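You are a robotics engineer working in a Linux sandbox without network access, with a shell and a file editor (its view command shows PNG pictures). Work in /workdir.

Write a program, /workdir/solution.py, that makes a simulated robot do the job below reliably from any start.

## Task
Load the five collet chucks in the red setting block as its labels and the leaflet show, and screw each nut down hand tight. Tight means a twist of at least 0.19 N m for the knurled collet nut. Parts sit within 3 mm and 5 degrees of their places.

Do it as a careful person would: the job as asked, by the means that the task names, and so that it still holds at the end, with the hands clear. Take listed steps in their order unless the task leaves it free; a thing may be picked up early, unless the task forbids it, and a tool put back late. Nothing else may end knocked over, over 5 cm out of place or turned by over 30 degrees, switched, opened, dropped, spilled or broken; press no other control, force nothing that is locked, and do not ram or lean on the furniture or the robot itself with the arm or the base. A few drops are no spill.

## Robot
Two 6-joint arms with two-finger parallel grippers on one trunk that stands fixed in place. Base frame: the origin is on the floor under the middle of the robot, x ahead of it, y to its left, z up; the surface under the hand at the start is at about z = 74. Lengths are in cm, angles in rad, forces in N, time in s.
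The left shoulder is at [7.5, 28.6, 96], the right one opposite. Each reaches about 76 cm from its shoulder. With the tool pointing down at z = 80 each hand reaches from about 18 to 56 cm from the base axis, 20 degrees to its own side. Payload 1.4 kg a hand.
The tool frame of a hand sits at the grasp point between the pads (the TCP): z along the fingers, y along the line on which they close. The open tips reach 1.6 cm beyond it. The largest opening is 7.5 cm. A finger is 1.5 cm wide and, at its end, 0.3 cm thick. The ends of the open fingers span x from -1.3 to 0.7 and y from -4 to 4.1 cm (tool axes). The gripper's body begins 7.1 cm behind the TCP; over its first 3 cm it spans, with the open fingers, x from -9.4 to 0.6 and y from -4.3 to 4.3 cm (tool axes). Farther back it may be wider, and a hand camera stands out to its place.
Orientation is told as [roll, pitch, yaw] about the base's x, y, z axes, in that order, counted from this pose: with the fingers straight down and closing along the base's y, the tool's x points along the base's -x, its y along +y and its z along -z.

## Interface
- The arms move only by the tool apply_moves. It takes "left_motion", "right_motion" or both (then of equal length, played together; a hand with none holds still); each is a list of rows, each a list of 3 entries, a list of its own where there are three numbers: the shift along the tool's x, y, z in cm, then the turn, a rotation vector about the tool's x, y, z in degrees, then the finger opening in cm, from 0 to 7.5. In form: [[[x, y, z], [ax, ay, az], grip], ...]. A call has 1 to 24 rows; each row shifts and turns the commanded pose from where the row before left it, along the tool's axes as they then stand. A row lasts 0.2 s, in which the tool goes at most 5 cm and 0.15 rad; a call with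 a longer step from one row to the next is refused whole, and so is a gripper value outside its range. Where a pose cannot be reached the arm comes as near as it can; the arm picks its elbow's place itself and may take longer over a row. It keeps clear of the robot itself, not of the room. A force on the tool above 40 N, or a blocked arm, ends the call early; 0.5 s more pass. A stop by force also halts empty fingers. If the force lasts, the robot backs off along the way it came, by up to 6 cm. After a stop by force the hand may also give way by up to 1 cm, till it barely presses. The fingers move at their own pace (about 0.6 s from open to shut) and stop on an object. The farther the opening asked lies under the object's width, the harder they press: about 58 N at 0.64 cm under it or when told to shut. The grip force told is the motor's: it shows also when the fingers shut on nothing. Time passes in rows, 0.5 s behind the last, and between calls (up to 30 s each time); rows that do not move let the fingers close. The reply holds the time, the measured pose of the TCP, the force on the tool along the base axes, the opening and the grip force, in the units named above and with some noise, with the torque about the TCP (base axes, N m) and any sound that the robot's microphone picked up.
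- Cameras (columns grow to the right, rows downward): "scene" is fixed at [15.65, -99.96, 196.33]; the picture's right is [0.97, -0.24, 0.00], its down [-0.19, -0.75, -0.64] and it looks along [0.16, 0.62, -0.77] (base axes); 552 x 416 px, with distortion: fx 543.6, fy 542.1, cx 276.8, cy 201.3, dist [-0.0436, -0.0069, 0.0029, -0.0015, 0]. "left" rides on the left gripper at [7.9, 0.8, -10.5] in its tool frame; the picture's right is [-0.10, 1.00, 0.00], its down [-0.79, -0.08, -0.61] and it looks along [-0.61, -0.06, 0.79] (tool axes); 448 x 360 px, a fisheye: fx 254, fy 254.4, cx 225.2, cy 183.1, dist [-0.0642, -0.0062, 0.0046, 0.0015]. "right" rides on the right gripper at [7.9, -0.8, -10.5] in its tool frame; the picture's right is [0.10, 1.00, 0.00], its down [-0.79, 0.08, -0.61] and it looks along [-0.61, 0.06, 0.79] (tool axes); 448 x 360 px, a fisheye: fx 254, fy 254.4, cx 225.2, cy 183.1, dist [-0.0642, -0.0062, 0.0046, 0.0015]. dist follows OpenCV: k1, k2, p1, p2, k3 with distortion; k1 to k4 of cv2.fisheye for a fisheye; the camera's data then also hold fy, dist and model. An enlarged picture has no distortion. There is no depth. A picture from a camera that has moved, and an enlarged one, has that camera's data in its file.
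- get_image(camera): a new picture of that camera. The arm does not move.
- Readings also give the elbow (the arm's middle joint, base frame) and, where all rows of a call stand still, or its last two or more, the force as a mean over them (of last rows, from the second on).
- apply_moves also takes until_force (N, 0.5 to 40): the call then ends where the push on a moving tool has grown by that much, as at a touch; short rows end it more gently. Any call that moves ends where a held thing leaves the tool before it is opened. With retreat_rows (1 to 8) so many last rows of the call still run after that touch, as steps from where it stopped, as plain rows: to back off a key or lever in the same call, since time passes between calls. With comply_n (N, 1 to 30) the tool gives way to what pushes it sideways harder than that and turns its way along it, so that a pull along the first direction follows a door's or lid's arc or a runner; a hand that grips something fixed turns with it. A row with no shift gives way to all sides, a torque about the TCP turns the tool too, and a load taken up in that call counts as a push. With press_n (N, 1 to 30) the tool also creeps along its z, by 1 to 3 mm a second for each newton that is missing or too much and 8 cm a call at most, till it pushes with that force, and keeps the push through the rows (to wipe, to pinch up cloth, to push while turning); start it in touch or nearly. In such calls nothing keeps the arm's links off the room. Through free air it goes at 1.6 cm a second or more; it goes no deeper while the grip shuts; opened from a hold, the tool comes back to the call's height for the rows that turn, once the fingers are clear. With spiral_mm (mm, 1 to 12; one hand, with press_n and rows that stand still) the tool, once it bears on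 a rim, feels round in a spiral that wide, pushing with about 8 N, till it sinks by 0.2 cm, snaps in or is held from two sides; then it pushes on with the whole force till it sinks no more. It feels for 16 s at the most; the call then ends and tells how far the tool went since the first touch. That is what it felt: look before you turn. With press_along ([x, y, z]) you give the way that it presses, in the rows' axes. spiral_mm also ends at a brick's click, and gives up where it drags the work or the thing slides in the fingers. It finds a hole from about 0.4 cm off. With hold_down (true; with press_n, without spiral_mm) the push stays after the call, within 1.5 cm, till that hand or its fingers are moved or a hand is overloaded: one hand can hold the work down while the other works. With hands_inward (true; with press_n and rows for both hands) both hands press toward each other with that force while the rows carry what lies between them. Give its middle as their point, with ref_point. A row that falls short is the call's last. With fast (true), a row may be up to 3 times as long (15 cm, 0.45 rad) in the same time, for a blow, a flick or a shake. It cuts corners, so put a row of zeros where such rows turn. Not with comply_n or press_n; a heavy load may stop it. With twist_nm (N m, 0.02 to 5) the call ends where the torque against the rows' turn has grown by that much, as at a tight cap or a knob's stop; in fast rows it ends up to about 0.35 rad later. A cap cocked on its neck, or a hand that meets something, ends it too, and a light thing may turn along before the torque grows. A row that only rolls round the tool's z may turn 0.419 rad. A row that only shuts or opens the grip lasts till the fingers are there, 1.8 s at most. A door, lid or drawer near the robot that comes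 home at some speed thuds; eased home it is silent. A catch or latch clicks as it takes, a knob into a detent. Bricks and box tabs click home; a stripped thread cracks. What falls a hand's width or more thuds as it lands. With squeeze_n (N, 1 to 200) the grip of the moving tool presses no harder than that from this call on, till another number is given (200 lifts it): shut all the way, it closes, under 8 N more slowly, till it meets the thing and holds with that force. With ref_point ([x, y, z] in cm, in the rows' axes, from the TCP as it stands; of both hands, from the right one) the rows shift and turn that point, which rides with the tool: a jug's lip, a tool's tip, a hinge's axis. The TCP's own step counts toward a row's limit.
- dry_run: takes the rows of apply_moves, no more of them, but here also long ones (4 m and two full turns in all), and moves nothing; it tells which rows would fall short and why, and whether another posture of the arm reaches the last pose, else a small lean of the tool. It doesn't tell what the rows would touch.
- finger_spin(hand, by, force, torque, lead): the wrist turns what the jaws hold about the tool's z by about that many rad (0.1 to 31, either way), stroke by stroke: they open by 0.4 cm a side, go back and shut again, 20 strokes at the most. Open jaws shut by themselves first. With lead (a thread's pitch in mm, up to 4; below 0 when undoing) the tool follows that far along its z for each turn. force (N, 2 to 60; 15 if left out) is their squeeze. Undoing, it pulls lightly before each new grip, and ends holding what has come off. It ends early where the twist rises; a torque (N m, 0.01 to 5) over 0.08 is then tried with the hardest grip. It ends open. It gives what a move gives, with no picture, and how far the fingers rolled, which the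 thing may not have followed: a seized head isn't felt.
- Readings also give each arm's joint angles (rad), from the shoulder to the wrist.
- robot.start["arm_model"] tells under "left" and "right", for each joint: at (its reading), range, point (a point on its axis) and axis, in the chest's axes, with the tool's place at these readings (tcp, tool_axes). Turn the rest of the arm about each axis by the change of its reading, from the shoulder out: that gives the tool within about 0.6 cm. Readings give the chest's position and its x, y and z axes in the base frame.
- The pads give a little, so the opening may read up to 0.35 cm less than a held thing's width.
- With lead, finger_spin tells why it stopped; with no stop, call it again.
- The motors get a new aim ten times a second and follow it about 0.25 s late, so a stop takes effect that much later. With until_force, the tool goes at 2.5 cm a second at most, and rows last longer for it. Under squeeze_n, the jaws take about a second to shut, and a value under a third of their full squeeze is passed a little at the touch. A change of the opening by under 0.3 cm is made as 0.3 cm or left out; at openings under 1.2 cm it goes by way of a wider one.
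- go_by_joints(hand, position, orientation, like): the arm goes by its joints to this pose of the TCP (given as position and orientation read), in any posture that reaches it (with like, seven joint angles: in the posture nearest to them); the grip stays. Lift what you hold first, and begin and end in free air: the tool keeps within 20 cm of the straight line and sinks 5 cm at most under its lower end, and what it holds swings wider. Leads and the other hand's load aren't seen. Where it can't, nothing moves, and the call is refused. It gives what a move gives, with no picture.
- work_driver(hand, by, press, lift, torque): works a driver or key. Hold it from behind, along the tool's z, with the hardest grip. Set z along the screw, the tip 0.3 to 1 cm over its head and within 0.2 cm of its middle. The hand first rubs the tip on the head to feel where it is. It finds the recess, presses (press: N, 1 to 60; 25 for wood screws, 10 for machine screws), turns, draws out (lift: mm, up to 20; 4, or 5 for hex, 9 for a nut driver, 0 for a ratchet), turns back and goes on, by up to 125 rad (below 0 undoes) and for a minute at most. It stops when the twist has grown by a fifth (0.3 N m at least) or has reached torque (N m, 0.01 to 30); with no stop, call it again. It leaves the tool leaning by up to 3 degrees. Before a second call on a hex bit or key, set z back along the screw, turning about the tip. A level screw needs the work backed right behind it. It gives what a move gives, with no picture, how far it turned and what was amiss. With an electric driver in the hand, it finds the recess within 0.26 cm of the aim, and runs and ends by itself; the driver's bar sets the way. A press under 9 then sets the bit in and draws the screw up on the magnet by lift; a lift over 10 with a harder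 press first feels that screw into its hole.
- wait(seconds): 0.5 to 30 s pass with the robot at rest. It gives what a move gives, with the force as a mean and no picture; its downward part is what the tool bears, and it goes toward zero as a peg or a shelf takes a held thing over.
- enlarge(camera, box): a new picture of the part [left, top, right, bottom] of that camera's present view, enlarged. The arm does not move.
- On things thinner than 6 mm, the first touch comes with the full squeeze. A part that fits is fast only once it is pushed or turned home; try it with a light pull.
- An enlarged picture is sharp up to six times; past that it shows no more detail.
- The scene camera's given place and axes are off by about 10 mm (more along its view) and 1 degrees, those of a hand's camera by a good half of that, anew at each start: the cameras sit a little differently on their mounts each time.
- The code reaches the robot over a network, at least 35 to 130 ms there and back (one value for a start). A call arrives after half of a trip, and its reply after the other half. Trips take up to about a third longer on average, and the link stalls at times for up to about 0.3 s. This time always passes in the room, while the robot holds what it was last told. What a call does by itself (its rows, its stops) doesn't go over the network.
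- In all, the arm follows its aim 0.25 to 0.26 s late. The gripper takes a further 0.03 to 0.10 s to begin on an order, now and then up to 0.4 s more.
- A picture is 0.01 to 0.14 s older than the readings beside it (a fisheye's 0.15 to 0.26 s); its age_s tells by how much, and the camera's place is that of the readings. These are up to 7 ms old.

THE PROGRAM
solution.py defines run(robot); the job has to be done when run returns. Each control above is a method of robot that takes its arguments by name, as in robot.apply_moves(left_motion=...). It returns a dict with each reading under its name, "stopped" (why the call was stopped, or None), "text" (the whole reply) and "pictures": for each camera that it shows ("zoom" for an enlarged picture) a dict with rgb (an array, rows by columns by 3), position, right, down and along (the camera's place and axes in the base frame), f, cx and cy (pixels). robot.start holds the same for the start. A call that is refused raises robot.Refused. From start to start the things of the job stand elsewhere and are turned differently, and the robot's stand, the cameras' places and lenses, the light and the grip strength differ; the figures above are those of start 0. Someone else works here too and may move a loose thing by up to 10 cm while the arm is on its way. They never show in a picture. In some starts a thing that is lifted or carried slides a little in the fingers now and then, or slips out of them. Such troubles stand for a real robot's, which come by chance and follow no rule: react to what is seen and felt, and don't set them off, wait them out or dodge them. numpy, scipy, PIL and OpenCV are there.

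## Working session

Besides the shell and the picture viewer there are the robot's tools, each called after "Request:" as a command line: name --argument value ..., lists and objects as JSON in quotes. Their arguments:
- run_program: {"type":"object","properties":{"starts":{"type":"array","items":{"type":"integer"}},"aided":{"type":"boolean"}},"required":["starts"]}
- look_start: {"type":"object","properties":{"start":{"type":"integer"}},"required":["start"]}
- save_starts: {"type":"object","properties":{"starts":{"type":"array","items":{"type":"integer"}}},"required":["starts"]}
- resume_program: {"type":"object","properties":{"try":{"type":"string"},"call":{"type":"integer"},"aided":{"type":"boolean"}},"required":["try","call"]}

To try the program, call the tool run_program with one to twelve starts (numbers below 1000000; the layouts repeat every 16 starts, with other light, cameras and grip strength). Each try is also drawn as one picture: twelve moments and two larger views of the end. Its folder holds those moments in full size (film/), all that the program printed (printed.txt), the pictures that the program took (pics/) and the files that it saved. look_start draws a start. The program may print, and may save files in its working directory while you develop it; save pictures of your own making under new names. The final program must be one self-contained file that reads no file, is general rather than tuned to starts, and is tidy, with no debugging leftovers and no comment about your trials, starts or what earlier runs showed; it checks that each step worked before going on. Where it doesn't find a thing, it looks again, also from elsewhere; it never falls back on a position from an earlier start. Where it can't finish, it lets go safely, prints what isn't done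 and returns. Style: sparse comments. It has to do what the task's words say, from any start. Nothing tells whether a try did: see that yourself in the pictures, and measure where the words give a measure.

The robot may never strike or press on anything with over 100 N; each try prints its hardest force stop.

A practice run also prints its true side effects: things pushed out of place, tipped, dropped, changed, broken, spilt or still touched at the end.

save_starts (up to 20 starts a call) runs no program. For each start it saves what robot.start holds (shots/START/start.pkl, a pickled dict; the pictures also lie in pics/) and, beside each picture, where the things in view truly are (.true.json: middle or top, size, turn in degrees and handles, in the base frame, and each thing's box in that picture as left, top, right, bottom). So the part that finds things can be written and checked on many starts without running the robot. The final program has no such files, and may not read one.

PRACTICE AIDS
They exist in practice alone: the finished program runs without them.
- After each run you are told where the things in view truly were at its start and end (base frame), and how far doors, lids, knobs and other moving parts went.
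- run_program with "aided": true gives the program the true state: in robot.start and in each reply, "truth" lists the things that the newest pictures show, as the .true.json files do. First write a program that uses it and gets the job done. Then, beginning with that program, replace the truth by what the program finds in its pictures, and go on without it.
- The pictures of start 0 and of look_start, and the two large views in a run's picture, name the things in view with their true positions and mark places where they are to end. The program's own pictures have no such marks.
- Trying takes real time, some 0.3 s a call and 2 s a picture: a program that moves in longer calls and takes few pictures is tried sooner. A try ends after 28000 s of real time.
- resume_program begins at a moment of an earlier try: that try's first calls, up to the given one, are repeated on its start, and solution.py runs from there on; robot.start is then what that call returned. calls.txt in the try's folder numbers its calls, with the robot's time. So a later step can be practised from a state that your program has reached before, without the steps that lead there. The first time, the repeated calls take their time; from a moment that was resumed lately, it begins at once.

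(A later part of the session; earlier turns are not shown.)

```bash
cd /workdir/dev; cat src/70_handle.py
```

```text
# ---------------------------------------------------------------- picking up, putting in and turning

HOVER, PAD_GIVE, TWIST = 0.45, 0.135, 0.35
WITHIN = {"chuck": 0.3, "collet": 0.13, "cutter": 0.08, "nut": 0.11}
WELL_MET = {"chuck": 0.55, "collet": 0.65, "cutter": 0.72, "nut": 0.55}
# Heights at which a part may sit on its holder, each with its likely tilt and a handicap.
PERCHES = {"chuck": [(0, 0.006, 0), (0.75, 0.012, 0), (0.68, 0.035, 0)], "collet": [(0, 0.012, 0), (1.2, 0.012, 0.08), (2, 0.03, 0.08)],
           "cutter": [(0, 0.012, 0), (0.8, 0.012, 0.08)], "nut": [(height, 0.012, 0) for height in (0, -0.3, -0.62, 0.3)]}
HOME = 0.4


def ring(centre, radius, heights):
    return np.vstack([centre + radius * about(Z, np.arange(6) * np.pi / 3)[..., 0] + height * Z for height in heights])


def lined_up(arm, goal):
    """The tool's pose that puts the held part's foot and axis where the goal has them."""
    lean = turn_between(arm.load.axis, goal[:3, 2])
    tool = swung(arm.tool, lean, arm.load.foot) if norm(turn_vector(lean)) > 0.015 else arm.tool
    return shifted(tool, goal[:3, 3] - arm.load.foot)


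def best_fit(part, poses, views, free, reach, **options):
    """Fits a part from each of these poses and keeps the best."""
    trials, options["blockers"] = [part.at(pose) for pose in poses], [t for t in options["blockers"] if t is not part]
    for trial in trials:
        trial.rating = fit(trial, views, free, reach, **options)
    best = max(trials, key=lambda trial: trial.rating)
    part.pose = best.pose
    return best.rating


def refit(part, likely, others, views, free, reach, enough, **options):
    """Fits a part from its likely poses; if too few edges are met, other poses get their chance."""
    met = best_fit(part, likely, views, free, reach, **options)
    if met < enough:
        first, better = part.pose, best_fit(part, others, views, free, 0.7, **options)
        part.pose, met = (part.pose, better) if better > met + 0.04 else (first, met)
    return met


class Handler(Hands):
    def __init__(self, robot):
        super().__init__(robot)
        self.bench, self.hints, self.searched, self.whim = None, [], [], 0.0

    def planner(self):
        return Planner(self.arms, self.resting(), self.bench, self.whim)

    def lose(self, part):
        """Forgets where a part is, but keeps the place to look at first."""
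        self.hints.append(np.r_[part.middle[:2], BENCH + 2])
        self.things.remove(part)
        self.searched = []

    def near(self, move, later=()):
        """Brings the open hand near to its grip and takes a picture of the part."""
        tool, move.arm.grip = move.part.pose @ move.grip, move.width + SPARE
        self.go(move.arm, backed(tool, BACK), [tool, *later])
        return self.look_at(move.arm, move.part.corners, 1.5)

    def recheck(self, part, view, shift, reach):
        """Fits a resting part to a picture; gives the share of its edges that were met."""
        poses = [part.pose]
        if part.kind == "chuck" and not part.upright:
            poses += [pose for pose in chuck_rests(part.middle, heading(part.axis)) if pose[:3, 2] @ part.axis < 0.995]
        around = [shifted(part.pose, by) for radius in (0.5, 1.2) for by in ring(0, radius, [0])]
        return refit(part, poses, around, [view], freedom(part, shift, shift / 6), reach, 0.6, blockers=self.resting() + [TRUNK])

    def line_up(self, arm, tool):
        """Brings the open fingers to just short of a part."""
        if norm(gap(backed(tool, 3.2), arm.tool)[:3]) > 0.25:
            self.settle(arm, backed(tool, 3.2), 0.2, 0.3)

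    def close_in(self, arm, tool):
        self.line_up(arm, tool)
        self.settle(arm, backed(tool, 1.2), 0.3, 0.2, 2)
        self.settle(arm, tool, 0.14, 0.1, 2)
        off = gap(tool, arm.tool)[:3]
        if off[2] < -0.5 or norm(off) > 1.0:
            self.slide(arm, backed(arm.tool, BACK), 0.3, fresh=True)
            raise Trouble("the fingers do not get round the part")

    def let_go(self, arm, width):
        """Takes the strain off the arm, opens the hand and backs away."""
        self.slide(arm, arm.tool, weight=0.0, fresh=True)
        self.set_grip(arm, width)
        arm.load = None
        self.slide(arm, backed(arm.tool, BACK), 0.3)

    def verify(self, move, view, lift):
        """Makes sure from close by that a part is where and what it was taken for; gives how far it was off."""
        part, before, blockers = move.part, move.part.at(move.part.pose), self.resting(move.part) + [TRUNK]
        if len(Probes(part, view, part.middle, blockers, 220).uv) < 30:
            return 0.0
        met = self.recheck(part, view, 0.25, 0.7)
        self.note("pregrasp", [view], [part], met, part.foot - before.foot)
        if met < 0.45 or norm(part.middle - before.middle) > 1.8:
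            self.lose(part)
            raise Trouble(f"the {part.kind} is not where it was")
        if part.kind == "collet" and not ring_agrees(part, view, blockers):
            raise MixUp(part)
        tools, widths = (part.pose @ move.grip)[None], np.array([move.width])
        if norm(part.foot - before.foot) > 0.6 and tool_costs(move.arm, tools, widths, lift, blockers, -0.5) >= NEVER:
            raise Trouble(f"the {part.kind} needs another grip")
        return norm(part.middle - before.middle)

    def grasp(self, move):
        """Shuts the fingers on a part and works out how it sits in them."""
        arm, part, square = move.arm, move.part, min(move.width, 2 * move.part.shape.radius)
        self.set_grip(arm, 0, squeeze_n=200)
        self.note("closed", [], [], arm.width, move.width, gap(part.pose @ move.grip, arm.tool))
        if not square - 0.5 < arm.width < move.width + 0.25:
            self.let_go(arm, max(move.width, arm.width) + SPARE)
            self.lose(part)
            raise Trouble(f"the {part.kind} is not between the fingers")
        if part.kind == "cutter" and abs(arm.width + PAD_GIVE - square) > 0.085 and self.whim < 1:
            self.let_go(arm, move.width + SPARE)
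            raise MixUp(part)
        hold, arm.slant = inverse(arm.tool) @ part.pose, abs(move.grip[2, 1])
        centre = carry(hold, [move.height * Z])[0]
        askew = np.clip((arm.width + 0.1 - square) / (move.width - square), 0, 1) if move.width > square + 0.05 else 0
        hold = swung(hold, turn_between(hold[:3, 2], unit(hold[:3, 2] * [1, askew, 1])), centre)
        arm.hold = arm.first_hold = shifted(hold, -centre[1] * Y)
        arm.load, arm.pivot, arm.lever = part, centre * [1, 0, 1], carry(arm.hold, [CHUCK_CENTRE * Z])[0]

    def pick(self, move):
        arm, part = move.arm, move.part
        lift = lift_for(part, self.resting(part))
        self.verify(move, self.near(move, [shifted(part.pose @ move.grip, lift * Z)]), lift)
        for _ in range(3):
            self.line_up(arm, part.pose @ move.grip)
            if self.verify(move, self.look_at(arm, part.corners, 1.5), lift) < 0.35:
                break
        holder = next((t for t in self.things if t.kind in ("rack", "stand") and t.distance(part.point(0, 0, 1)) < 0), None)
        if holder:
            part.origin = Seat(part.pose, holder, holder.bounds[1][2] - part.foot[2], 0.5)
        elif lift <= 2:
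            part.origin = Seat(part.pose)
        self.close_in(arm, part.pose @ move.grip)
        if part.kind == "cutter" and not part.upright:
            self.slide(arm, shifted(arm.tool, -0.7 * Z), 0.1)
        self.grasp(move)
        if part.kind == "chuck":
            self.slide(arm, shifted(arm.tool, 0.2 * Z), weight=CHUCK_WEIGHT)
        self.slide(arm, shifted(arm.tool, lift * Z), 0.3)
        if swing_costs(part.kind, part.pose, move.height):
            self.hoist(arm)

    def hoist(self, arm):
        """Lifts a chuck till it has room to swing down in the fingers, and sees how it hangs."""
        way = shifted(arm.tool, np.outer(np.arange(1, 10), Z))
        q, room = arm.inverse(way)
        free = np.cumprod((room > 0.03) & (clearance(*arm_balls(arm, q, self.balls(arm)), self.in_the_way(arm), 1.0) > 0)).sum()
        if free:
            self.slide(arm, way[free - 1], 0.4)
        self.check_hold(arm, [self.look_at(arm, arm.load.corners, 2.5)], 0.7)

    def check_hold(self, arm, views, reach, strict=False):
        """Fits the held part to pictures, as it may have slid or swung in the fingers."""
        part, start, axes, pivot = arm.load, arm.load.pose, arm.tool[:3, :3], carry(arm.tool, [arm.pivot])[0]
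        free = leeway((0.25, 0.1, 0.25), (0.012 + arm.slant / 2, 0.05), 0.012, axes)
        most, sight = 8 if part.kind == "chuck" else 2, unit(part.middle - arm.camera()[:3, 3])
        others = [shifted(swung(start, about(axes[:, 1], 0.15 * swing), pivot), -slid * Z)
                  for swing in range(-most, most + 1) for slid in (0, 0.8, 1.6) if abs(swing) < 5 or not slid]
        others += [shifted(start, by * sight) for by in (-1.5, -0.7, 0.7, 1.5) if len(views) > 1]
        met = refit(part, [start], others, views, free, reach, WELL_MET[part.kind] + 0.1 * strict, blockers=self.things, centre=pivot)
        self.note("hold", views, [part], met, part.foot - start[:3, 3], np.degrees(gap(start, part.pose)[3:]))
        part.pose = part.pose if met > 0.3 else start
        arm.hold = inverse(arm.tool) @ part.pose
        arm.lever = carry(arm.hold, [CHUCK_CENTRE * Z])[0]

    def way_in(self, arm, seat):
        """The cost of putting the held part in a seat, the tool's pose there and the height from which it comes down."""
        hold = arm.first_hold if arm.load.kind == "chuck" and not seat.holder else arm.hold
        table, things, lift = (inverse(hold)[None], np.array([arm.width])), self.resting() + [TRUNK], seat.mouth - seat.drop + HIGH_HOVER
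        costs = grip_costs(arm, seat.pose(seat.drop), table, lift, things, True)[0]
        if costs.min() >= NEVER:
            costs = 5 + grip_costs(arm, seat.pose(seat.drop + 0.4), table, lift - 1.4, things, True)[0]
        low = seat.pose(seat.drop) @ SPINS[costs.argmin()] @ inverse(hold)
        return costs.min(), low, lift + max(BENCH - (low @ arm.hold)[2, 3], 0)

    def bring(self, arm, seat, unlike=()):
        """Carries the held part to above a seat; the other hand's camera comes to watch."""
        part, (cost, low, lift) = arm.load, self.way_in(arm, seat)
        if cost >= NEVER:
            raise Trouble(f"the {part.kind} cannot be put there in this grip")
        later = [low, backed(low, BACK)]
        self.go(arm, shifted(low, lift * Z), later)
        if seat.holder:
            spots = ring(seat.pose(seat.mouth)[:3, 3], part.shape.radius * (part.kind != "chuck") + 0.3, (0.2, 1.4))
            keep_off = [thing for tool in later for thing in arm_things(arm, arm.inverse(tool)[0])]
            self.watch(self.other(arm), spots, [arm.camera()[:3, 3], *unlike], keep_off, steep=0.45)

    def steer(self, arm, goal, within, tries, speed=0.15):
        """Brings the held part to a pose by the readings, pushing only lightly; gives what it stays off by."""
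        for _ in range(tries):
            self.slide(arm, lined_up(arm, goal), speed)
            off = arm.load.foot - goal[:3, 3]
            if norm(off[:2]) < within and abs(off[2]) < 0.2:
                break
        self.note("steer", [], [], _, off, np.degrees(turn_vector(turn_between(arm.load.axis, goal[:3, 2]))))
        return off

    def aim(self, arm, guide, goal):
        """Lines the held part up above the thing that it is to meet, as both cameras see them."""
        part, within = arm.load, WITHIN[arm.load.kind]
        for attempt in range(5):
            spots = [part.foot, part.point(0, 0, min(part.shape.length, 8)), goal[:3, 3] - 2.5 * Z]
            views = [self.look_at(eye, spots, part.shape.radius + 0.8) for eye in self.arms]
            known = align(guide, views, self.things)
            self.note("guide", views, [guide], known)
            self.check_hold(arm, views, 0.3 if attempt else 0.7)
            off = part.foot - goal[:3, 3]
            if norm(off[:2]) < within * (1 + 0.1 * attempt) and abs(off[2]) < 0.3 and part.axis @ goal[:3, 2] > 0.9995:
                return
            self.steer(arm, goal, 0.8 * within, 3)

    def enter(self, arm, seat, guide):
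        """Gets the held part's foot into the mouth of its seat; after two misses it is watched from elsewhere."""
        for attempt in range(6):
            if attempt in (2, 4):
                self.bring(arm, seat, [self.other(arm).camera()[:3, 3]])
            self.aim(arm, guide, seat.pose(seat.mouth + HOVER))
            off = self.steer(arm, seat.pose(seat.mouth - 0.6), 1.0, 2)
            if off[2] < 0.35 and norm(off[:2]) < (1.5 if arm.load.kind == "chuck" else 0.5):
                return
            self.slide(arm, lined_up(arm, seat.pose(seat.mouth + 1.5)), fresh=True)
        raise Jam(f"the {arm.load.kind} does not go in")

    def put(self, arm, seat, guide=None):
        """Puts the held part into its seat or down on the bench, and lets go."""
        part = arm.load
        self.bring(arm, seat)
        if part.kind == "chuck" and not seat.holder:
            # The bench swings a drooping chuck back to how it was taken.
            arm.hold, part.pose = arm.first_hold, arm.tool @ arm.first_hold
        elif part.kind == "chuck" or not seat.holder:
            self.check_hold(arm, [self.look_at(eye, part.corners, 2.5) for eye in (self.arms if seat.holder else [arm])], 0.7, True)
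            if part.axis @ seat.place[:3, 2] < 0.99:
                self.bring(arm, seat)
        if seat.holder:
            self.enter(arm, seat, guide or seat.holder)
        else:
            self.steer(arm, seat.pose(0.6), 0.5, 2, 0.25)
        if guide:
            self.steer(arm, seat.pose(0.8), 0.2, 1, 0.25)
            self.aim(arm, seat.holder, seat.pose(0.6))
        elif part.foot[2] > seat.pose(seat.drop + 1.5)[2, 3]:
            self.steer(arm, seat.pose(seat.drop + 0.7), 0.2, 1, 0.25)
        self.steer(arm, seat.pose(seat.drop - 0.1), 1.0, 2)
        self.let_go(arm, arm.width + SPARE + 0.1)
        part.pose = seat.pose()

    def locate(self, part, seat):
        """Looks at a part on its holder with both cameras; gives its height above the seat, or None if it is not there."""
        height, blockers = None, self.resting(part)
        for again in range(3):
            views = [self.look_at(arm, part.at(seat.pose()).corners, 1.5) for arm in self.arms]
            known = align(seat.holder, views, self.things)
            trials = [part.at(seat.pose(perch[0])) for perch in PERCHES[part.kind]]
            for trial, (_, tilt, handicap) in zip(trials, PERCHES[part.kind]):
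                trial.rating = fit(trial, views, leeway((0.08, 0.08, 0.1), tilt), 0.4, blockers=blockers) - handicap
            best = max(trials, key=lambda trial: trial.rating)
            self.note("locate", views, [best, seat.holder], known, best.rating, best.foot - seat.place[:3, 3], best.axis, [t.rating for t in trials])
            if best.rating > 0.42:
                height = best.foot[2] - seat.place[2, 3]
                part.pose = seat.pose(height)
                if height < HOME or part.kind in ("chuck", "nut"):
                    break
            if again < 2:
                spots = ring(part.middle, part.shape.radius + 0.3, (0.5, 1.5))
                self.watch(self.arms[again], spots, [view.eye for view in views], steep=0.5)
        return height

    def surround(self, part, angle, holder):
        """Brings an open hand round a seated part so that it can turn it; gives the arm, the axis' foot and a stroke's angle."""
        move, stroke = self.planner().turn(part, angle)
        if move.cost >= NEVER:
            raise Trouble(f"no hand can turn the {part.kind}")
        tool = part.pose @ move.grip
        view = self.near(move, [swung(tool, about(Z, t * stroke), part.foot) for t in (0.25, 0.5, 0.75, 1)])
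        eye = view.eye.copy()
        known = align(holder, [view], self.things)
        error = (view.eye - eye) * (known > 0.4)
        self.note("surround", [view], [holder, part], move.arm, move.cost, np.degrees(stroke), known, error)
        self.close_in(move.arm, shifted(tool, -error))
        return move.arm, part.foot - error, stroke

    def twist(self, arm, foot, angle, speed, sink=0.0):
        """One stroke about an upright axis; gives how far it went and whether the torque stopped it."""
        start = arm.tool
        way = [shifted(swung(start, about(Z, t * angle), foot), -t * sink * Z) for t in np.linspace(0, 1, 15)[1:]]
        stopped = self.drive({arm: arm.inverse(np.array(way))[0]}, speed, twist_nm=TWIST)
        turned = wrap(turn_vector(arm.tool[:3, :3] @ start[:3, :3].T)[2] - angle / 2) + angle / 2
        self.note("twist", [], [], arm.width, np.degrees(angle), np.degrees(turned), arm.tool[2, 3] - start[2, 3], *self.feel(arm), stopped)
        if stopped and "torque" not in stopped:
            raise Trouble(stopped)
        return turned, bool(stopped)
```

```bash
cd /workdir/dev; cat src/80_job.py; cat harness.py x_run.py
```

```text
# ---------------------------------------------------------------- the job

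CLUTTER = Thing("clutter", Shape(boxes=[span((15, 90), 80, (BENCH, BENCH + 4))]), frame())
PITCH, NUT_TRAVEL, NUT_TURN, PRESS = 0.15, 0.62, 26.0, 5.5


class Station:
    """A pocket of the block, and the parts that are in it."""

    def __init__(self, block, pocket, size):
        self.block, self.size, self.parts, self.turned = block, size, {}, 0.0
        self.done, self.doubted = set(), set()
        self.base = block.pose @ frame(pos=np.r_[pocket, 0.75])

    def needs(self, kind):
        return kind, self.size * (kind in ("collet", "cutter"))

    def doubt(self, kind):
        """Has a finished step checked once more."""
        if kind in self.done - self.doubted:
            self.done.remove(kind)
            self.doubted.add(kind)

    def seat(self, kind):
        holder, height, mouth, drop = {"chuck": (None, 0, 6.9, 0.85), "collet": ("chuck", 10.25, 2.28, 1.2),
                                       "cutter": ("collet", 10.25, 3.66, 0.8),
                                       "nut": ("chuck", 12.35, CUTTERS[self.size].length - 2.1, 0)}[kind]
        return Seat(shifted(self.base, height * Z), self.parts.get(holder, self.block), mouth, drop)


class Job(Handler):
    def __init__(self, robot):
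        super().__init__(robot)
        self.stations, self.prepared = [], set()
        self.mishaps = (Trouble, robot.Refused, ValueError, cv2.error)

    def loose(self, kind):
        return [t for t in self.resting() if t.kind == kind and all(t is not s.parts.get(kind) for s in self.stations)]

    def missing(self):
        wanted = Counter(station.needs(kind) for station in self.stations for kind in KINDS)
        return list((wanted - Counter((thing.kind, thing.size) for thing in self.things)).elements())

    def survey(self, poses):
        """Pictures of the whole bench from both hands, taken from high above it."""
        views = []
        for pair in zip(poses, poses[::-1]):
            for arm in self.arms:
                arm.assume_free()
            self.drive({arm: [own_side(arm, q)] for arm, q in zip(self.arms, pair)})
            views += [Body.look(self, arm) for arm in self.arms]
        return views

    def get_bearings(self):
        """Looks over the bench, and again from other places if the block is not made out."""
        right = self.arms[1]
        self.drive({right: [own_side(right, PARK)]})
        for poses in (SURVEY, SURVEY[::-1] + [0, -0.08, 0, 0.08, 0.1, 0], SURVEY + [0, -0.08, 0, 0.08, -0.1, 0]):
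            views = self.survey(poses)
            with contextlib.suppress(*self.mishaps):
                self.make_out(views)
                self.find_all(views)
            if self.stations:
                return
        raise Trouble("the setting block cannot be made out")

    def make_out(self, views):
        """Learns the arms' errors and finds the fixtures and the block's labels."""
        tracks, tips, cloud = calibrate(views, self.arms)
        for arm in self.arms:
            balance(views, arm)
        self.things = find_fixtures(Evidence(views), cloud)
        level(views, self.arms, tracks, tips, [thing for thing in self.things if thing.kind in FIXTURES])
        evidence, block = Evidence(views), self.things[0]
        self.bench = bench_outline(evidence)
        self.stations = [Station(block, pocket, size) for pocket, size in zip(POCKETS, read_labels(evidence, block))]

    def find_all(self, views):
        """Finds the missing parts in pictures of the whole bench, and looks closer where these leave doubt."""
        evidence = Evidence(views, self.resting(), self.bench)
        sure, doubtful = find_parts(evidence, self.missing())
        self.things += sure
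        self.note("found", [], [], sure, "doubtful", doubtful, "missing", self.missing())
        spots = [thing.middle for thing in doubtful[:2]] + leftovers(evidence, self.searched) if self.missing() else []
        seen = []
        for spot in spots:
            if self.missing() and len(seen) < 8 and all(norm(spot - other) > 7 for other in seen):
                seen.append(spot)
                self.inspect(spot)
        self.searched += seen

    def inspect(self, spot):
        """Looks for missing parts round a spot, from three sides."""
        views, arms = [], sorted(self.arms, key=lambda arm: -arm.side * spot[1])
        for arm in [arms[0], arms[0], arms[int(abs(spot[1]) < 20)], arms[0]]:
            arm.grip = 7.5
            if len(views) < 3 and self.watch(arm, ring(spot, 3, [1.5]), [view.eye for view in views], [CLUTTER], steep=1.1, far=25):
                views.append(self.look(arm))
        sure, doubtful = find_parts(Evidence(views, self.resting(), self.bench, spot[:2], 18), self.missing())
        self.things += sure
        self.note("inspect", views, sure + doubtful, spot, sure, [t.rating for t in sure], doubtful, [t.rating for t in doubtful])

    def sweep(self):
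        """Looks over the whole bench again."""
        views = []
        for arm in self.arms:
            arm.grip = 7.5
            self.park(self.other(arm))
            for q in own_side(arm, SURVEY):
                if clearance(*arm_balls(arm, q, hand_balls(7.5)), self.in_the_way(arm), 3.0) > 2.0 and self.travel(arm, q):
                    views.append(self.look(arm))
        for old in [thing for thing in self.things[1:] if thing.kind in FIXTURES]:
            others = [thing for thing in self.things if thing.kind in PAINT and thing is not old]
            if fit(old, best_views(old, views, self.things, 8), leeway((0.3, 0.3, 0), 0, 0.01), 0.6, blockers=self.things) < 0.6 * old.rating:
                old.pose = (find_fixture(old.kind, Evidence(views), others) or old).pose
        self.find_all(views)

    def search(self, kind):
        """Looks where parts were last seen, and then everywhere."""
        while self.hints and self.missing():
            self.inspect(self.hints.pop())
        self.hints = []
        if any(other == kind for other, _ in self.missing()):
            self.sweep()
        if not self.loose(kind):
            raise NotFound(f"a {kind} is not to be found")

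    def deliver(self, arm, seat, station=None):
        part = arm.load
        self.put(arm, seat, station.parts["cutter"] if station and part.kind == "nut" else None)
        if station:
            station.parts[part.kind] = part
        elif self.recheck(part, self.look_at(arm, part.corners, 2.0), 0.4, 1.0) < 0.5:
            self.lose(part)

    def transfer(self, move, station=None):
        self.note("MOVE", [], [], move.part, move.arm, move.cost, "to", station and station.size, move.seat.place[:3, 3], move.grip[2, 3], np.degrees(np.arccos(-move.grip[2, 2])))
        self.pick(move)
        try:
            self.deliver(move.arm, move.seat, station)
        except Jam:
            if station:
                station.doubt(KINDS[KINDS.index(move.part.kind) - 1])
            raise

    def fetch(self, part, stations):
        """Brings a part from an awkward place to a better one, if there is a way."""
        planner, seats = self.planner(), [s.seat(part.kind) for s in stations if s.needs(part.kind)[1] == part.size]
        move = planner.relay(part, seats) or planner.relay(part, seats, True)
        if move:
            self.transfer(move)
        return bool(move)

    def fetch_early(self, stage):
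        """Brings forward the parts that will be out of reach once the block has been filled up to their turn."""
        if self.missing() and stage != KINDS[0]:
            self.sweep()
        things = [thing for thing in self.things if thing.kind in PAINT]
        for kind in KINDS:
            planner = Planner(self.arms, things, self.bench)
            for part in self.loose(kind) if KINDS.index(kind) > KINDS.index(stage) and kind != "cutter" else ():
                if planner.least_take(part) > AWKWARD:
                    self.fetch(part, self.stations)
            things = things + [new_part(*s.needs(kind), s.seat(kind).pose()) for s in self.stations]

    def place_next(self, kind, stations):
        """Puts the handiest part of this kind in, or moves it to a better place first."""
        planner, parts = self.planner(), self.loose(kind)
        if not parts or self.hints:
            return self.search(kind)
        moves = {(part, station): planner.move(part, station.seat(kind))
                 for part in parts for station in stations if station.needs(kind)[1] == part.size}
        table = [[min(moves[part, station].cost, 12) if (part, station) in moves else NEVER for station in stations] for part in parts]
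        pairs = sorted(((parts[i], stations[j]) for i, j in zip(*linear_sum_assignment(table))), key=lambda pair: moves[pair].cost)
        options = [(moves[pairs[0]], pairs[0][1])]
        for tight, (part, station) in itertools.product((False, True), pairs):
            if min(move.cost for move, _ in options) > (3 * AWKWARD if tight or len(options) > 1 else AWKWARD + 2 * self.whim):
                relay = planner.relay(part, [s.seat(kind) for s in stations if (part, s) in moves][:3], tight)
                options += [(relay, None)] * bool(relay)
                options += [(planner.move(part, station.seat(kind), True), station)] if tight and kind in ("chuck", "cutter") else []
        move, station = min(options, key=lambda option: option[0].cost)
        if move.cost < NEVER:
            return self.transfer(move, station)
        part = pairs[0][0]
        neighbours = [t for other in KINDS for t in self.loose(other) if t is not part and norm(t.middle - part.middle) < 14]
        if not any(self.fetch(t, self.stations) for t in sorted(neighbours, key=lambda t: part.distance(t.middle)) if t.kind != "cutter"):
            self.lose(part)
            raise Trouble(f"no hand can take the {kind}")

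    def gone(self, station, part):
        del station.parts[part.kind]
        self.lose(part)
        return Trouble(f"the {part.kind} is not in its seat")

    def engage(self, station):
        """Presses on a chuck and turns it until its slots drop over the keys; if it catches on one, it is rocked."""
        chuck, seat, angle = station.parts["chuck"], station.seat("chuck"), -2.9
        for attempt in range(8):
            height = self.locate(chuck, seat)
            if height is None:
                raise self.gone(station, chuck)
            chuck.pose = seat.pose(seat.drop * (height > HOME))
            if height <= HOME and (attempt or "chuck" not in station.doubted):
                return
            arm, foot, stroke = self.surround(chuck, angle, chuck)
            width, arm.lever = arm.grip, carry(inverse(arm.tool), [foot])[0]
            self.set_grip(arm, 0, squeeze_n=40)
            self.slide(arm, arm.tool, weight=-PRESS)
            top = arm.tool[2, 3]
            turned, caught = self.twist(arm, foot, stroke, 0.3)
            for rock in np.clip(turned, -0.35, 0.35) * np.array([-1, 1, -1]) if caught and abs(turned) > 0.1 else ():
                if arm.tool[2, 3] > top - 0.65:
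                    self.slide(arm, arm.tool, weight=-PRESS)
                    self.twist(arm, foot, rock, 0.1)
            angle = -angle if caught else angle
            self.let_go(arm, width)
        raise Trouble("the chuck does not drop over the keys")

    def tighten(self, station):
        """Screws a nut down, slowly towards the end, until the torque stops two strokes in a row."""
        nut, seat = station.parts["nut"], station.seat("nut")
        height = self.locate(nut, seat)
        if height is None:
            station.turned = 0.0
            raise self.gone(station, nut)
        nut.pose = seat.pose(max(min(height, 0) - 0.1, -NUT_TRAVEL))
        arm, foot, longest = self.surround(nut, -2.05, seat.holder)
        start, width, stops = arm.tool, arm.grip, 0
        limit = max(station.turned, NUT_TURN) + 12
        while stops < 2 and station.turned < limit:
            loose = 0 if stops else NUT_TURN - 2.5 - station.turned
            stroke, speed = max(longest, -max(loose, 0.88)), 0.7 if loose > 0.88 else 0.3
            self.set_grip(arm, 0, squeeze_n=32 if loose > 0.88 else 200)
            before, station.turned = station.turned, station.turned - stroke
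            turned, stopped = self.twist(arm, foot, stroke, speed, -0.1 * stroke)
            stops, station.turned = (stops + 1 if turned > -0.7 else 1) * stopped, before - turned
            self.set_grip(arm, width)
            if stops < 2:
                sunk = max(PITCH * turned / (2 * np.pi), seat.place[2, 3] - NUT_TRAVEL - nut.foot[2])
                start, nut.pose = shifted(start, sunk * Z), shifted(nut.pose, sunk * Z)
                way = [swung(start, about(Z, t * turned), foot) for t in np.linspace(1, 0, 12)[1:]]
                self.drive({arm: arm.inverse(np.array(way))[0]}, fresh=True)
        self.let_go(arm, width)
        height, full = self.locate(nut, seat), station.turned > NUT_TURN - 4
        self.note("tightened", [], [], stops, station.turned / 2 / np.pi, height)
        if stops < 2 or height is None or height > (-0.25 if full else -0.42) or not (full or self.whim):
            raise Trouble("the nut is not down tight")

    def finish(self, kind, station):
        """Brings a part that has been put in home, and checks it."""
        part, seat = station.parts[kind], station.seat(kind)
        if kind == "chuck":
            self.engage(station)
        elif kind == "nut":
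            self.tighten(station)
        else:
            height = self.locate(part, seat)
            if height is None:
                raise self.gone(station, part)
            if height > HOME:
                del station.parts[kind]
                raise Trouble(f"the {kind} is not home")
            part.pose = seat.pose()
        station.done.add(kind)

    def set_aside(self, arm):
        """Puts the held part where its grip allows: a chuck in any free pocket, else back in its holder or on the bench."""
        part = arm.load
        options = [(0, seat, None) for seat in self.planner().rests(part, 30)]
        options += [(-5 if part.origin.holder else 3, part.origin, None)] if part.origin else []
        if part.kind == "chuck" and not self.whim:
            options += [(-9, station.seat("chuck"), station) for station in self.stations if "chuck" not in station.parts]
        if not options:
            raise Trouble(f"there is no room for the {part.kind}")
        _, seat, station = min(options, key=lambda o: o[0] + self.way_in(arm, o[1])[0] + 3 * self.whim * RNG.random())
        self.note("ASIDE", [], [], part, station and station.size, seat.place[:3, 3], self.way_in(arm, seat)[0])
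        self.deliver(arm, seat, station)

    def recover(self):
        """Frees both hands after a step has failed."""
        self.wait()
        for arm in self.arms:
            arm.assume_free()
            if arm.load and abs(arm.load.distance(arm.tool[:3, 3] + arm.width / 2 * arm.tool[:3, 1])) < 2 and arm.width > 0.35:
                balls = part_balls(arm.load, arm.load.pose)
                if clearance(balls[:, :3], balls[:, 3], self.resting(), 1.0) < 0.5:
                    with contextlib.suppress(Trouble):
                        self.slide(arm, shifted(arm.tool, lift_for(arm.load, self.resting()) * Z), 0.3)
                self.set_aside(arm)
            elif arm.grip == 0:
                if arm.load:
                    self.lose(arm.load)
                arm.load, arm.weight = None, 0.0
                arm.assume_free()
                self.let_go(arm, max(arm.width, 1.0) + SPARE)

    def step(self, kind, stations):
        """Does the next thing that a step of the leaflet needs; tells whether a pocket is through with it."""
        if any(arm.load or arm.grip == 0 for arm in self.arms):
            self.recover()
        begun = [station for station in stations if kind in station.parts]
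        if begun:
            self.finish(kind, begun[0])
        elif kind not in self.prepared:
            self.fetch_early(kind)
            self.prepared.add(kind)
        else:
            self.place_next(kind, stations)
        return bool(begun)

    def load(self):
        """Does each step of the leaflet at all five pockets before the next one."""
        failures = 0
        for _ in range(200):
            kind = next((kind for kind in KINDS for station in self.stations if kind not in station.done), None)
            if not kind:
                return
            try:
                if self.step(kind, [station for station in self.stations if kind not in station.done]):
                    failures = self.whim = 0
            except self.mishaps as trouble:
                self.note("TROUBLE", [], [], trouble)
                for part in self.loose(trouble.kind) if isinstance(trouble, MixUp) else ():
                    self.lose(part)
                failures += 3 if isinstance(trouble, NotFound) else 1
                self.whim = 0.5 * (failures - 1)
                if failures > 2:
                    self.prepared.add(kind)
                if failures > 8:
                    raise Trouble(trouble) from None
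            self.save()
        raise Trouble("the parts cannot all be put in")

    def wind_up(self):
        """Puts down what is still held, and takes the hands away from the work."""
        for step in (self.recover, self.recover, *(functools.partial(self.park, arm) for arm in self.arms)):
            try:
                step()
            except self.mishaps as trouble:
                print("While clearing the hands:", trouble)

    def work(self):
        try:
            if not self.stations:
                self.get_bearings()
            self.load()
        except self.mishaps as trouble:
            print("Stopped:", trouble)
        self.wind_up()
        undone = [f"{kind} for {station.size} mm" for kind in KINDS for station in self.stations if kind not in station.done]
        print("Not done: " + (", ".join(undone) or "the whole job") if undone or not self.stations else "All five chucks are loaded and tight.")


def run(robot):
    Job(robot).work()
import pickle, time, os, traceback
np.set_printoptions(precision=2, suppress=True, linewidth=220)


class Spy:
    def __init__(self, robot, log):
        self._r, self._log, self.start, self.Refused, self.n = robot, log, robot.start, robot.Refused, 0

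    def __getattr__(self, name):
        def call(**kw):
            r = getattr(self._r, name)(**kw)
            self.n += 1
            if name != 'enlarge':
                with open('moves.pkl', 'ab') as f: pickle.dump((self.n, name, kw, {k: v for k, v in r.items() if k not in ('pictures', 'truth')}), f)
            if r.get("stopped"):
                print("  call", self.n, name, {k: v for k, v in kw.items() if "motion" not in k and k not in ("press_along", "ref_point")}, "->", r.get("stopped"), file=self._log, flush=True)
            if "sound" in r["text"]:
                print("  SOUND", self.n, r["text"][r["text"].index("sound"):][:120].replace("\n", " "), file=self._log, flush=True)
            return r
        return call


def fmt(x):
    if isinstance(x, (float, np.floating)): return "%.2f" % x
    if isinstance(x, Thing): return "%s%s@%s" % (x.kind, x.size or "", x.middle.round(1))
    if isinstance(x, Arm): return x.name
    if isinstance(x, (list, tuple)): return "(" + " ".join(map(fmt, x)) + ")"
    return str(x)


SHAPES = dict(block=BLOCK, rack=RACK, stand=STAND, strip=STRIP, leaflet=LEAFLET, chuck=CHUCK, nut=NUT, **{"collet%d" % z: COLLETS[z] for z in SIZES}, **{"cutter%d" % z: CUTTERS[z] for z in SIZES})
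SHAPES.update(fl=FINGERS[1], fr=FINGERS[-1], hand=HAND, **{"link%d" % i: s for i, s in enumerate(LINKS)})


def flat(o, memo):
    """Plain containers only, so that any later version of the code can load it."""
    if id(o) in memo: return memo[id(o)]
    if o is TRUNK or o is CLUTTER: return None
    if isinstance(o, Shape):
        return {"__shape": [k for k, v in SHAPES.items() if v is o][0]}
    if type(o).__name__ in ("Arm", "View", "Thing", "Seat", "Move", "Station"):
        memo[id(o)] = d = {"__cls": type(o).__name__}
        d["v"] = {k: flat(v, memo) for k, v in vars(o).items()}
        return d
    if isinstance(o, dict): return {"__dict": [(flat(k, memo), flat(v, memo)) for k, v in o.items()]}
    if isinstance(o, (list, tuple, set)): return type(o)(flat(v, memo) for v in o) if not isinstance(o, set) else {"__set": [flat(v, memo) for v in o]}
    return o


def unflat(o, memo):
    if isinstance(o, dict):
        if id(o) in memo: return memo[id(o)]
        if "__shape" in o: return SHAPES[o["__shape"]]
        if "__set" in o: return {unflat(v, memo) for v in o["__set"]}
        if "__dict" in o: return {unflat(k, memo): unflat(v, memo) for k, v in o["__dict"]}
        memo[id(o)] = x = object.__new__(globals()[o["__cls"]])
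        vars(x).update({k: unflat(v, memo) for k, v in o["v"].items()})
        return x
    if isinstance(o, (list, tuple)): return type(o)(unflat(v, memo) for v in o)
    return o


def overlay(v, things, blockers=(), sc=1):
    im = (255 * (v.rgb / 255.) ** 0.7).astype(np.uint8)
    if sc != 1: im = cv2.resize(im, None, fx=sc, fy=sc, interpolation=cv2.INTER_CUBIC)
    for t, col in zip(things, itertools.cycle([(255, 0, 255), (0, 255, 0), (0, 200, 255)])):
        if not len(t.shape.rims) + len(t.shape.lines): continue
        for u in Probes(t, v, t.middle, list(blockers), 130).uv:
            cv2.circle(im, tuple(np.int32((u * sc + (sc - 1) / 2) * 16)), 12, col, -1, cv2.LINE_AA, 4)
    return im


def spied(cls):
    class Dev(cls):
        SKIP = ("robot", "log", "reply", "t0", "evidence", "shot", "c0", "mishaps")

        def __init__(self, robot, resume=None):
            self.log, self.t0, self.shot, self.c0 = open("log.txt", "a"), time.time(), 0, time.process_time()
            if resume is None:
                super().__init__(Spy(robot, self.log))
            else:
                self.robot, self.reply, self.mishaps = Spy(robot, self.log), robot.start, (Trouble, robot.Refused, ValueError, cv2.error)
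                n, state = pickle.load(open(resume, "rb"))
                vars(self).update(unflat(state, {}))
                self.robot.n = n
                self.take(robot.wait(seconds=0.5)); self.robot.n += 1

        def note(self, tag, views=(), things=(), *what):
            name = ""
            if len(views):
                self.shot += 1
                name = "n%03d_%s" % (self.shot, tag)
                ims = [overlay(v, things, getattr(self, "things", [])) for v in views]
                cv2.imwrite(name + ".jpg", np.hstack(ims)[..., ::-1], [cv2.IMWRITE_JPEG_QUALITY, 88])
                pickle.dump(flat((list(views), list(things), list(self.things)), {}), open(name + ".pkl", "wb"))
            print("[%d t%.0f r%.0f c%.0f]" % (self.robot.n, self.reply["clock"], time.time() - self.t0, time.process_time() - self.c0), name or tag, *map(fmt, what), file=self.log, flush=True)

        def save(self, tag=""):
            pickle.dump((self.robot.n, flat({k: v for k, v in vars(self).items() if k not in self.SKIP}, {})), open("state%04d.pkl" % self.robot.n, "wb"))
            self.note("SAVED " + tag)

        def feel(self, arm):
            return np.array(self.reply.get(arm.name + "_mean force", self.reply[arm.name + "_ft_force"])), np.array(self.reply[arm.name + "_torque"])
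    return Dev
class Leave(BaseException):
    pass


def run(robot):
    job = spied(Job)(robot, RESUME(robot) if "RESUME" in globals() else None)
    save = job.save
    def check(tag=""):
        save(tag)
        if os.path.exists("/workdir/dev/STOP") or os.path.exists("STOP") or job.reply["clock"] > LIMIT: raise Leave
    job.save = check
    job.SKIP = job.SKIP + ("save", "SKIP")
    try:
        job.work()
    except Leave:
        print("left")
    except Exception:
        traceback.print_exc(file=job.log); job.log.flush(); print(traceback.format_exc()[-400:])
    import resource
    job.note("END", [], [], resource.getrusage(0).ru_maxrss // 1024, "MB")


LIMIT = 3600
```

```bash
cd /workdir/dev; cat mock.py; cat par.sh; cat util.py; cat q7.py | head -60; cat x_test.py | head -60
```

```text
"""Kinematic stand-in: no physics, no pictures. usage: mock.py S...  (runs /workdir/solution.py on stored worlds)"""
import sys,os,pickle,types,importlib.util,time
os.environ['OMP_NUM_THREADS']=os.environ['OPENBLAS_NUM_THREADS']='1'
import numpy as np
def loadsol(path='/workdir/solution.py'):
    spec=importlib.util.spec_from_file_location('solution',path);m=importlib.util.module_from_spec(spec);sys.modules['solution']=m;spec.loader.exec_module(m);del sys.modules['solution'];return m
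class Refused(Exception):pass
class Mock:
    Refused=Refused
    def __init__(s,m):
        s.m=m;s.start=pickle.load(open('/workdir/shots/0/start.pkl','rb'));arms=[m.Arm(h,s.start) for h in('left','right')]
        s.pose={a.name:a.read.copy() for a in arms};s.w={a.name:a.width for a in arms};s.t=0;s.job=None
        s.mount={a.name:a.given_mount for a in arms};s.twisted=0;s.pics=0;s.tight=set()
    def reply(s,stopped=None):
        r=dict(clock=s.t,stopped=stopped,text='clock')
        for h,p in s.pose.items():
            a=[a for a in s.job.arms if a.name==h][0]
            if a.weight:
                q=a.inverse(a.root@s.m.inverse(a.given_root)@p)[0];p=a.given_root@s.m.inverse(a.root)@a.forward(q+s.m.YIELD*a.weight*a.leverage(q))
            r[h+'_position']=p[:3,3].tolist();r[h+'_orientation']=s.m.Rotation.from_matrix(p[:3,:3]@s.m.DOWN).as_euler('xyz').tolist();r[h+'_width']=s.w[h]
            r[h+'_ft_force']=[0,0,0];r[h+'_torque']=[0,0,0];r[h+'_grasp_force']=0
        s.last=r;return r
    def wait(s,seconds):s.t+=seconds;return s.reply()
    def apply_moves(s,**k):
        stopped=None
        for h in s.pose:
            rows=k.get(h+'_motion')
            if rows is None:continue
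            if not 1<=len(rows)<=24:raise Refused('rows')
            for d,a,g in rows:
                roll=np.hypot(*a[:2])<1e-6
                if np.linalg.norm(d)>5 or np.linalg.norm(a)>np.degrees(.419 if roll else .15) or not 0<=g<=7.5:raise Refused(f'row {d} {a} {g}')
                if k.get('twist_nm')==.35 and any('nut' in t.parts for t in s.job.stations):
                    s.twisted+=np.radians(np.linalg.norm(a))
                    if s.twisted>25:stopped='the torque grew';break
                s.pose[h]=s.pose[h]@s.m.nudge(np.r_[d,np.radians(a)])
            if g>0:s.w[h]=g
            elif len(rows)==1 and 'squeeze_n' in k:
                arm=[a for a in s.job.arms if a.name==h][0];p=arm.tool[:3,3];s.t+=1
                t=min((t for t in s.job.things if len(t.shape.outline)),key=lambda t:s.m.norm(s.m.carry(t.pose,np.outer(np.linspace(.2,.95,12)*t.shape.length,s.m.Z))-p).min()+(.4 if t.kind=='cutter' else 0)-.8*(t.kind=='nut'))
                s.w[h]=min([g[1] for g in s.m.grip_places(t.kind,t.shape)],key=lambda w:abs(w+s.m.SPARE-s.w[h]))-.135
            n=len(rows)
        s.t+=.2*n+.6;return s.reply(stopped)
    def enlarge(s,camera,box):
        s.t+=.15;r=s.reply();a=[a for a in s.job.arms if a.name==camera][0];c=a.pose_in(r)@s.mount[camera];s.pics+=1
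        r['pictures']={'zoom':dict(rgb=np.full((448,448,3),128,np.uint8),f=250,cx=224,cy=224,position=c[:3,3],right=c[:3,0],down=c[:3,1],along=c[:3,2])};return r
def play(s):
    m=loadsol();r=Mock(m);m.fit=lambda *a,**k:.8;m.ring_agrees=lambda *a:True
    os.makedirs(f'/tmp/m/{s}',exist_ok=True);os.chdir(f'/tmp/m/{s}');os.system('rm -f *')
    class J(m.spied(m.Job)):
        def note(self,tag,views=(),things=(),*w): super().note(tag,(),(),*w)
        def save(self,tag=''):
            if self.robot.n<150: super().save(tag)
        def locate(self,part,seat):
            h=super().locate(part,seat)
            if part.kind=='nut' and r.twisted>25:r.twisted=0;h=-m.NUT_TRAVEL;part.pose=seat.pose(h)
            if part.kind=='chuck' and part not in r.tight:r.tight.add(part);h=.85
            return h
        def sweep(self): pass
    j=r.job=J(r);j.things=m.unflat(pickle.load(open(f'/workdir/keep/world{s}.pkl','rb')),{});j.bench=np.load(f'/workdir/keep/bench{s}.npy')
    j.stations=[m.Station(j.things[0],p,z) for p,z in zip(m.POCKETS,m.SIZES)]
    from util import truth
    T=truth(s);off=np.r_[j.things[2].foot[:2]-[u for u in T if 'purple' in u['name']][0]['centre'][:2],0]
    for u in T:
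        if u['name']=='collet chuck' and min(m.norm(t.middle-off-u['centre']) for t in j.things)>2:
            j.things.append(m.new_part('chuck',0,m.lying(m.CHUCK,u['centre']+off,np.radians(u.get('turn',0)),np.radians(90-u['tilt']))))
    t0=time.process_time();j.work();L=open('log.txt').read()
    print(s,'sim %.0f calls %d pics %d cpu %.0f moves %d trouble %d'%(r.t,j.robot.n,r.pics,time.process_time()-t0,L.count('MOVE'),L.count('TROUBLE')),set(l.split('TROUBLE')[1] for l in L.splitlines() if 'TROUBLE' in l),flush=True)
if __name__=='__main__':
    for s in sys.argv[1:]:play(int(s))
#!/bin/bash
# par.sh script.py : runs on layouts 16..31 in two processes
timeout 550 python3 $1 16 17 18 19 20 21 22 23 > /tmp/p1.txt 2>&1 &
timeout 550 python3 $1 24 25 26 27 28 29 30 31 > /tmp/p2.txt 2>&1; wait; cat /tmp/p1.txt /tmp/p2.txt
import pickle,json,glob,os
os.environ['OMP_NUM_THREADS']='1';os.environ['OPENBLAS_NUM_THREADS']='1'
from sol import *
import warnings;warnings.filterwarnings('ignore')
np.set_printoptions(precision=2,suppress=True,linewidth=200)
def load(run):
    s=int(run.split('start')[1]);st=pickle.load(open(f'/workdir/shots/{s%16}/start.pkl','rb'))
    arms={h:Arm(h,st) for h in('left','right')};V=[]
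    for e in pickle.load(open(run+'/log.pkl','rb')):
        a=arms[e['h']];a.play=e['play'];a.width=e['width'];v=View(e['pic'],a);v.fingers=finger_things(v.tool,v.width);v.tag=e['tag'];v.all=e['joints'];V.append(v)
    return list(arms.values()),V
def truth(s):
    th={}
    for f in glob.glob(f'/workdir/shots/{s%16}/pics/*.true.json'):
        for t in json.load(open(f))['things']: th[(t['name'],tuple(t['centre']))]=t
    return list(th.values())
def moves(run):
    out=[]
    with open(f"/workdir/runs/{run}/moves.pkl","rb") as f:
        while True:
            try: out.append(pickle.load(f))
            except EOFError: return out
def mont(ims,cols,out='/tmp/a.png',scale=1):
    H=max(i.shape[0] for i in ims);W=max(i.shape[1] for i in ims);rows=-(-len(ims)//cols);m=np.zeros((rows*H,cols*W,3),np.uint8)
    for k,i in enumerate(ims):
        if i.ndim==2:i=np.dstack([i]*3)
        m[k//cols*H:k//cols*H+i.shape[0],k%cols*W:k%cols*W+i.shape[1]]=i
    if scale!=1:m=cv2.resize(m,None,fx=scale,fy=scale,interpolation=cv2.INTER_AREA if scale<1 else cv2.INTER_CUBIC)
    cv2.imwrite(out,m[:,:,::-1])
class FV(View):
    def __init__(s,e,arm=None):
        s.rgb=e['rgb'];s.f=e['f'];s.centre=e['centre'];s.pose=e['pose'].copy();s.size=np.array(s.rgb.shape[1::-1]);s.tag=e.get('tag');s.e=e;s.arm=arm
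        s.fingers=[];s.joints=e.get('joints');s.play=e.get('play');s.width=e.get('width',7.5)
def geo(s):
    log,cal=pickle.load(open(f'/workdir/runs/006_start{s}/geo.pkl','rb'));st=pickle.load(open(f'/workdir/shots/{s%16}/start.pkl','rb'))
    arms={h:Arm(h,st) for h in('left','right')}
    f=f'/tmp/geo{s}.pkl'
    if os.path.exists(f): return pickle.load(open(f,'rb'))
    V=[FV(e,arms[e['h']]) for e in log];level0(s,V[:24],list(arms.values()))
    for v in V[24:]: v.pose=v.arm.camera(v.joints,v.play)
    pickle.dump(V,open(f,'wb'));return V
def level0(s,S,arms):
    import copy
    for v in S: v.pose=v.arm.camera(v.joints,v.play)
    calibrate(S,arms);(pt,sh,rays),tips=calibrate.dbg;pt=list(pt);sh=list(sh);rays=list(rays);H=[]
    for t in truth(s):
        if 'collet' in t['name'].split()[-1] and t['tilt']==0 or 'nut' in t['name']:
            c0=np.r_[t['centre'][:2],t['foot_top_z'][0]];th=Thing('x',NUT if 'nut' in t['name'] else COLLETS[8],frame(pos=c0))
            vs=sorted([v for v in S if v.inside(v.project(c0),20) and v.project(c0)[1]<300],key=lambda v:norm(v.eye-c0))[:8]
            fit(th,vs,leeway(.8),1.5);i=max(pt)+1;H.append((i,c0[2]+th.shape.hull[2]))
            for v in vs:
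                w=copy.copy(v)
                if fit(th,[w],leeway(0),.25,slack=.2)>.5: pt.append(i);sh.append(S.index(v));rays.append(w.own_rays(w.project(th.middle)))
    adjust(S,arms,(np.array(pt),np.array(sh),np.array(rays)),tips,np.repeat([.004,.002,.0012],4),H)
def mosaic(S,o,ex,ey,xr,yr,res,k=5):
    xs=np.arange(xr[0],xr[1],1/res);ys=np.arange(yr[1],yr[0],-1/res);P=o+xs[None,:,None]*ex+ys[:,None,None]*ey;ims=[];W=[];n=np.cross(ex,ey)
    for v in S:
        uv=v.project(P).astype(np.float32);d=v.eye-P
        W.append(v.inside(uv)*(uv[...,1]<(300 if v.f<260 else 500))*np.maximum(d@n,0)*v.f/norm(d)**2*(-d@v.pose[:3,2]>3));ims.append(cv2.remap(v.rgb,uv,None,cv2.INTER_CUBIC))
    W=np.array(W);ims=np.array(ims);o=np.argsort(-W,0)[:k];sel=np.take_along_axis(ims,o[...,None],0).astype(np.float32);sel[np.take_along_axis(W,o,0)<=0]=np.nan
    return np.nan_to_num(np.nanmedian(sel,0)).astype(np.uint8)
def rectify(v,o,ex,ey,xr,yr,res=80,grid=0.5,gain=1,k=5):
    xs=np.arange(xr[0],xr[1],1/res);ys=np.arange(yr[1],yr[0],-1/res)
    P=o+xs[None,:,None]*ex+ys[:,None,None]*ey
    im=mosaic(v,o,ex,ey,xr,yr,res,k) if isinstance(v,list) else cv2.remap(v.rgb,v.project(P).astype(np.float32),None,cv2.INTER_CUBIC)
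    if gain!=1: im=(255*(im/255.)**(1/gain)).astype(np.uint8)
    ov=im.copy()
    for x in np.arange(np.ceil(xr[0]/grid)*grid,xr[1],grid):
        c=int(round((x-xr[0])*res));cv2.line(ov,(c,0),(c,len(ys)),(0,255,0) if abs(x-round(x))<1e-6 else (0,160,255),1)
    for y in np.arange(np.ceil(yr[0]/grid)*grid,yr[1],grid):
        c=int(round((yr[1]-y)*res));cv2.line(ov,(0,c),(len(xs),c),(0,255,0) if abs(y-round(y))<1e-6 else (0,160,255),1)
    im=cv2.addWeighted(im,.72,ov,.28,0)
    st=max(1,int(np.ceil(30/res)))
    for x in range(int(np.ceil(xr[0])),int(xr[1])+1,st): cv2.putText(im,str(x),(int((x-xr[0])*res)+2,12),0,.45,(255,0,255),1)
    for y in range(int(np.ceil(yr[0])),int(yr[1])+1,st): cv2.putText(im,str(y),(2,int((yr[1]-y)*res)-2),0,.45,(255,0,255),1)
    return im

def draw(v,things,blockers=(),sc=2,gain=1.5,crop=None):
    im=cv2.resize((255*(v.rgb/255.)**(1/gain)).astype(np.uint8),None,fx=sc,fy=sc,interpolation=cv2.INTER_CUBIC)
    for t in things:
        p=Probes(t,v,t.middle,list(blockers),300)
        for u in p.uv: cv2.circle(im,tuple(np.int32((u*sc+(sc-1)/2)*16)),14,(0,255,0) if t.kind!='collet' else (255,0,255),-1,cv2.LINE_AA,4)
    if crop:
        u=np.int32(v.project(things[0].middle)*sc);im=cv2.getRectSubPix(im,(crop,crop),tuple(map(float,u)))
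    return im
def onz(v,uv,z):
    r=v.rays(uv);return v.eye+r*((z-v.eye[2])/r[...,2])[...,None]
def along(ax,pos,x=Z):
    y=unit(np.cross(ax,x));return frame(np.stack([np.cross(y,ax),y,ax],1),pos)
def state(run,k=0):
    f=sorted(glob.glob(f'/workdir/runs/{run}/state*.pkl'))
    f=f[k] if k<30 else [x for x in f if int(x[-8:-4])<=k][-1]
    return unflat(pickle.load(open(f,'rb'))[1],{})
def pic_views(run,lo,hi,arms):
    V=[];M=None
    for f in sorted(glob.glob(f'/workdir/runs/{run}/pics/*_zoom.json')):
        n=int(os.path.basename(f).split('_')[0])
        if lo<=n<=hi:
            p=json.load(open(f));p['rgb']=cv2.imread(f[:-4]+'png')[...,::-1]
            M=M or moves(run);last=[m for m in M if m[0]<n][-1][3]
            a=min(arms,key=lambda a:norm((a.pose_in(last)@a.given_mount)[:3,3]-p['position']));a.play=np.zeros(6);a.width=7.5;v=View(p,a);v.fingers=finger_things(v.tool,7.5);V.append(v)
    return V
import sys
from util import *
from collections import defaultdict
def load_(*fs):
    R={}
    for f in fs: R.update(pickle.load(open(f,'rb')))
    return R
R,S=load_('/tmp/r1.pkl','/tmp/r2.pkl'),load_('/tmp/s1.pkl','/tmp/s2.pkl')
D=defaultdict(list)
sc=lambda t:t[:,0]-.3*(t[:,1:]**2).sum(1)
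for k in R:
    a,b=R[k][2],S[k][2];d=norm(a[sc(a).argmax(),1:]-b[sc(b).argmax(),1:])
    D[R[k][0]].append(((sc(b).max()-sc(a).max())*(d>.1),sc(b).argmax()))
for k,v in D.items(): v=np.array(v);print(k,len(v),'better',(v[:,0]>.05).sum(),'worse',(v[:,0]<-.05).sum(),np.bincount(v[:,1].astype(int)))
def lay_cutters(job, sizes):
    """Practice only: lays cutters on the bench and forgets them."""
    for size in sizes:
        part = next(t for t in job.things if t.kind == "cutter" and t.size == size)
        planner = job.planner()
        move = min((planner.move(part, Seat(shifted(rest.place, 0.7 * Z))) for rest in planner.rests(part, 20)), key=lambda m: m.cost)
        job.note("LAY", [], [], part, move.cost, move.seat.place[:3, 3])
        if move.cost < NEVER:
            job.pick(move)
            job.put(move.arm, move.seat)
            job.lose(part)
    job.hints = job.hints[:1]


_step = Job.step
def step(self, kind, stations):
    if kind == "cutter" and os.getcwd().endswith(("start77", "start81")) and not os.path.exists("laid"):
        open("laid", "w").close()
        lay_cutters(self, (6, 10, 12) if os.getcwd().endswith("77") else (8, 9))
    return _step(self, kind, stations)
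Job.step = step
```

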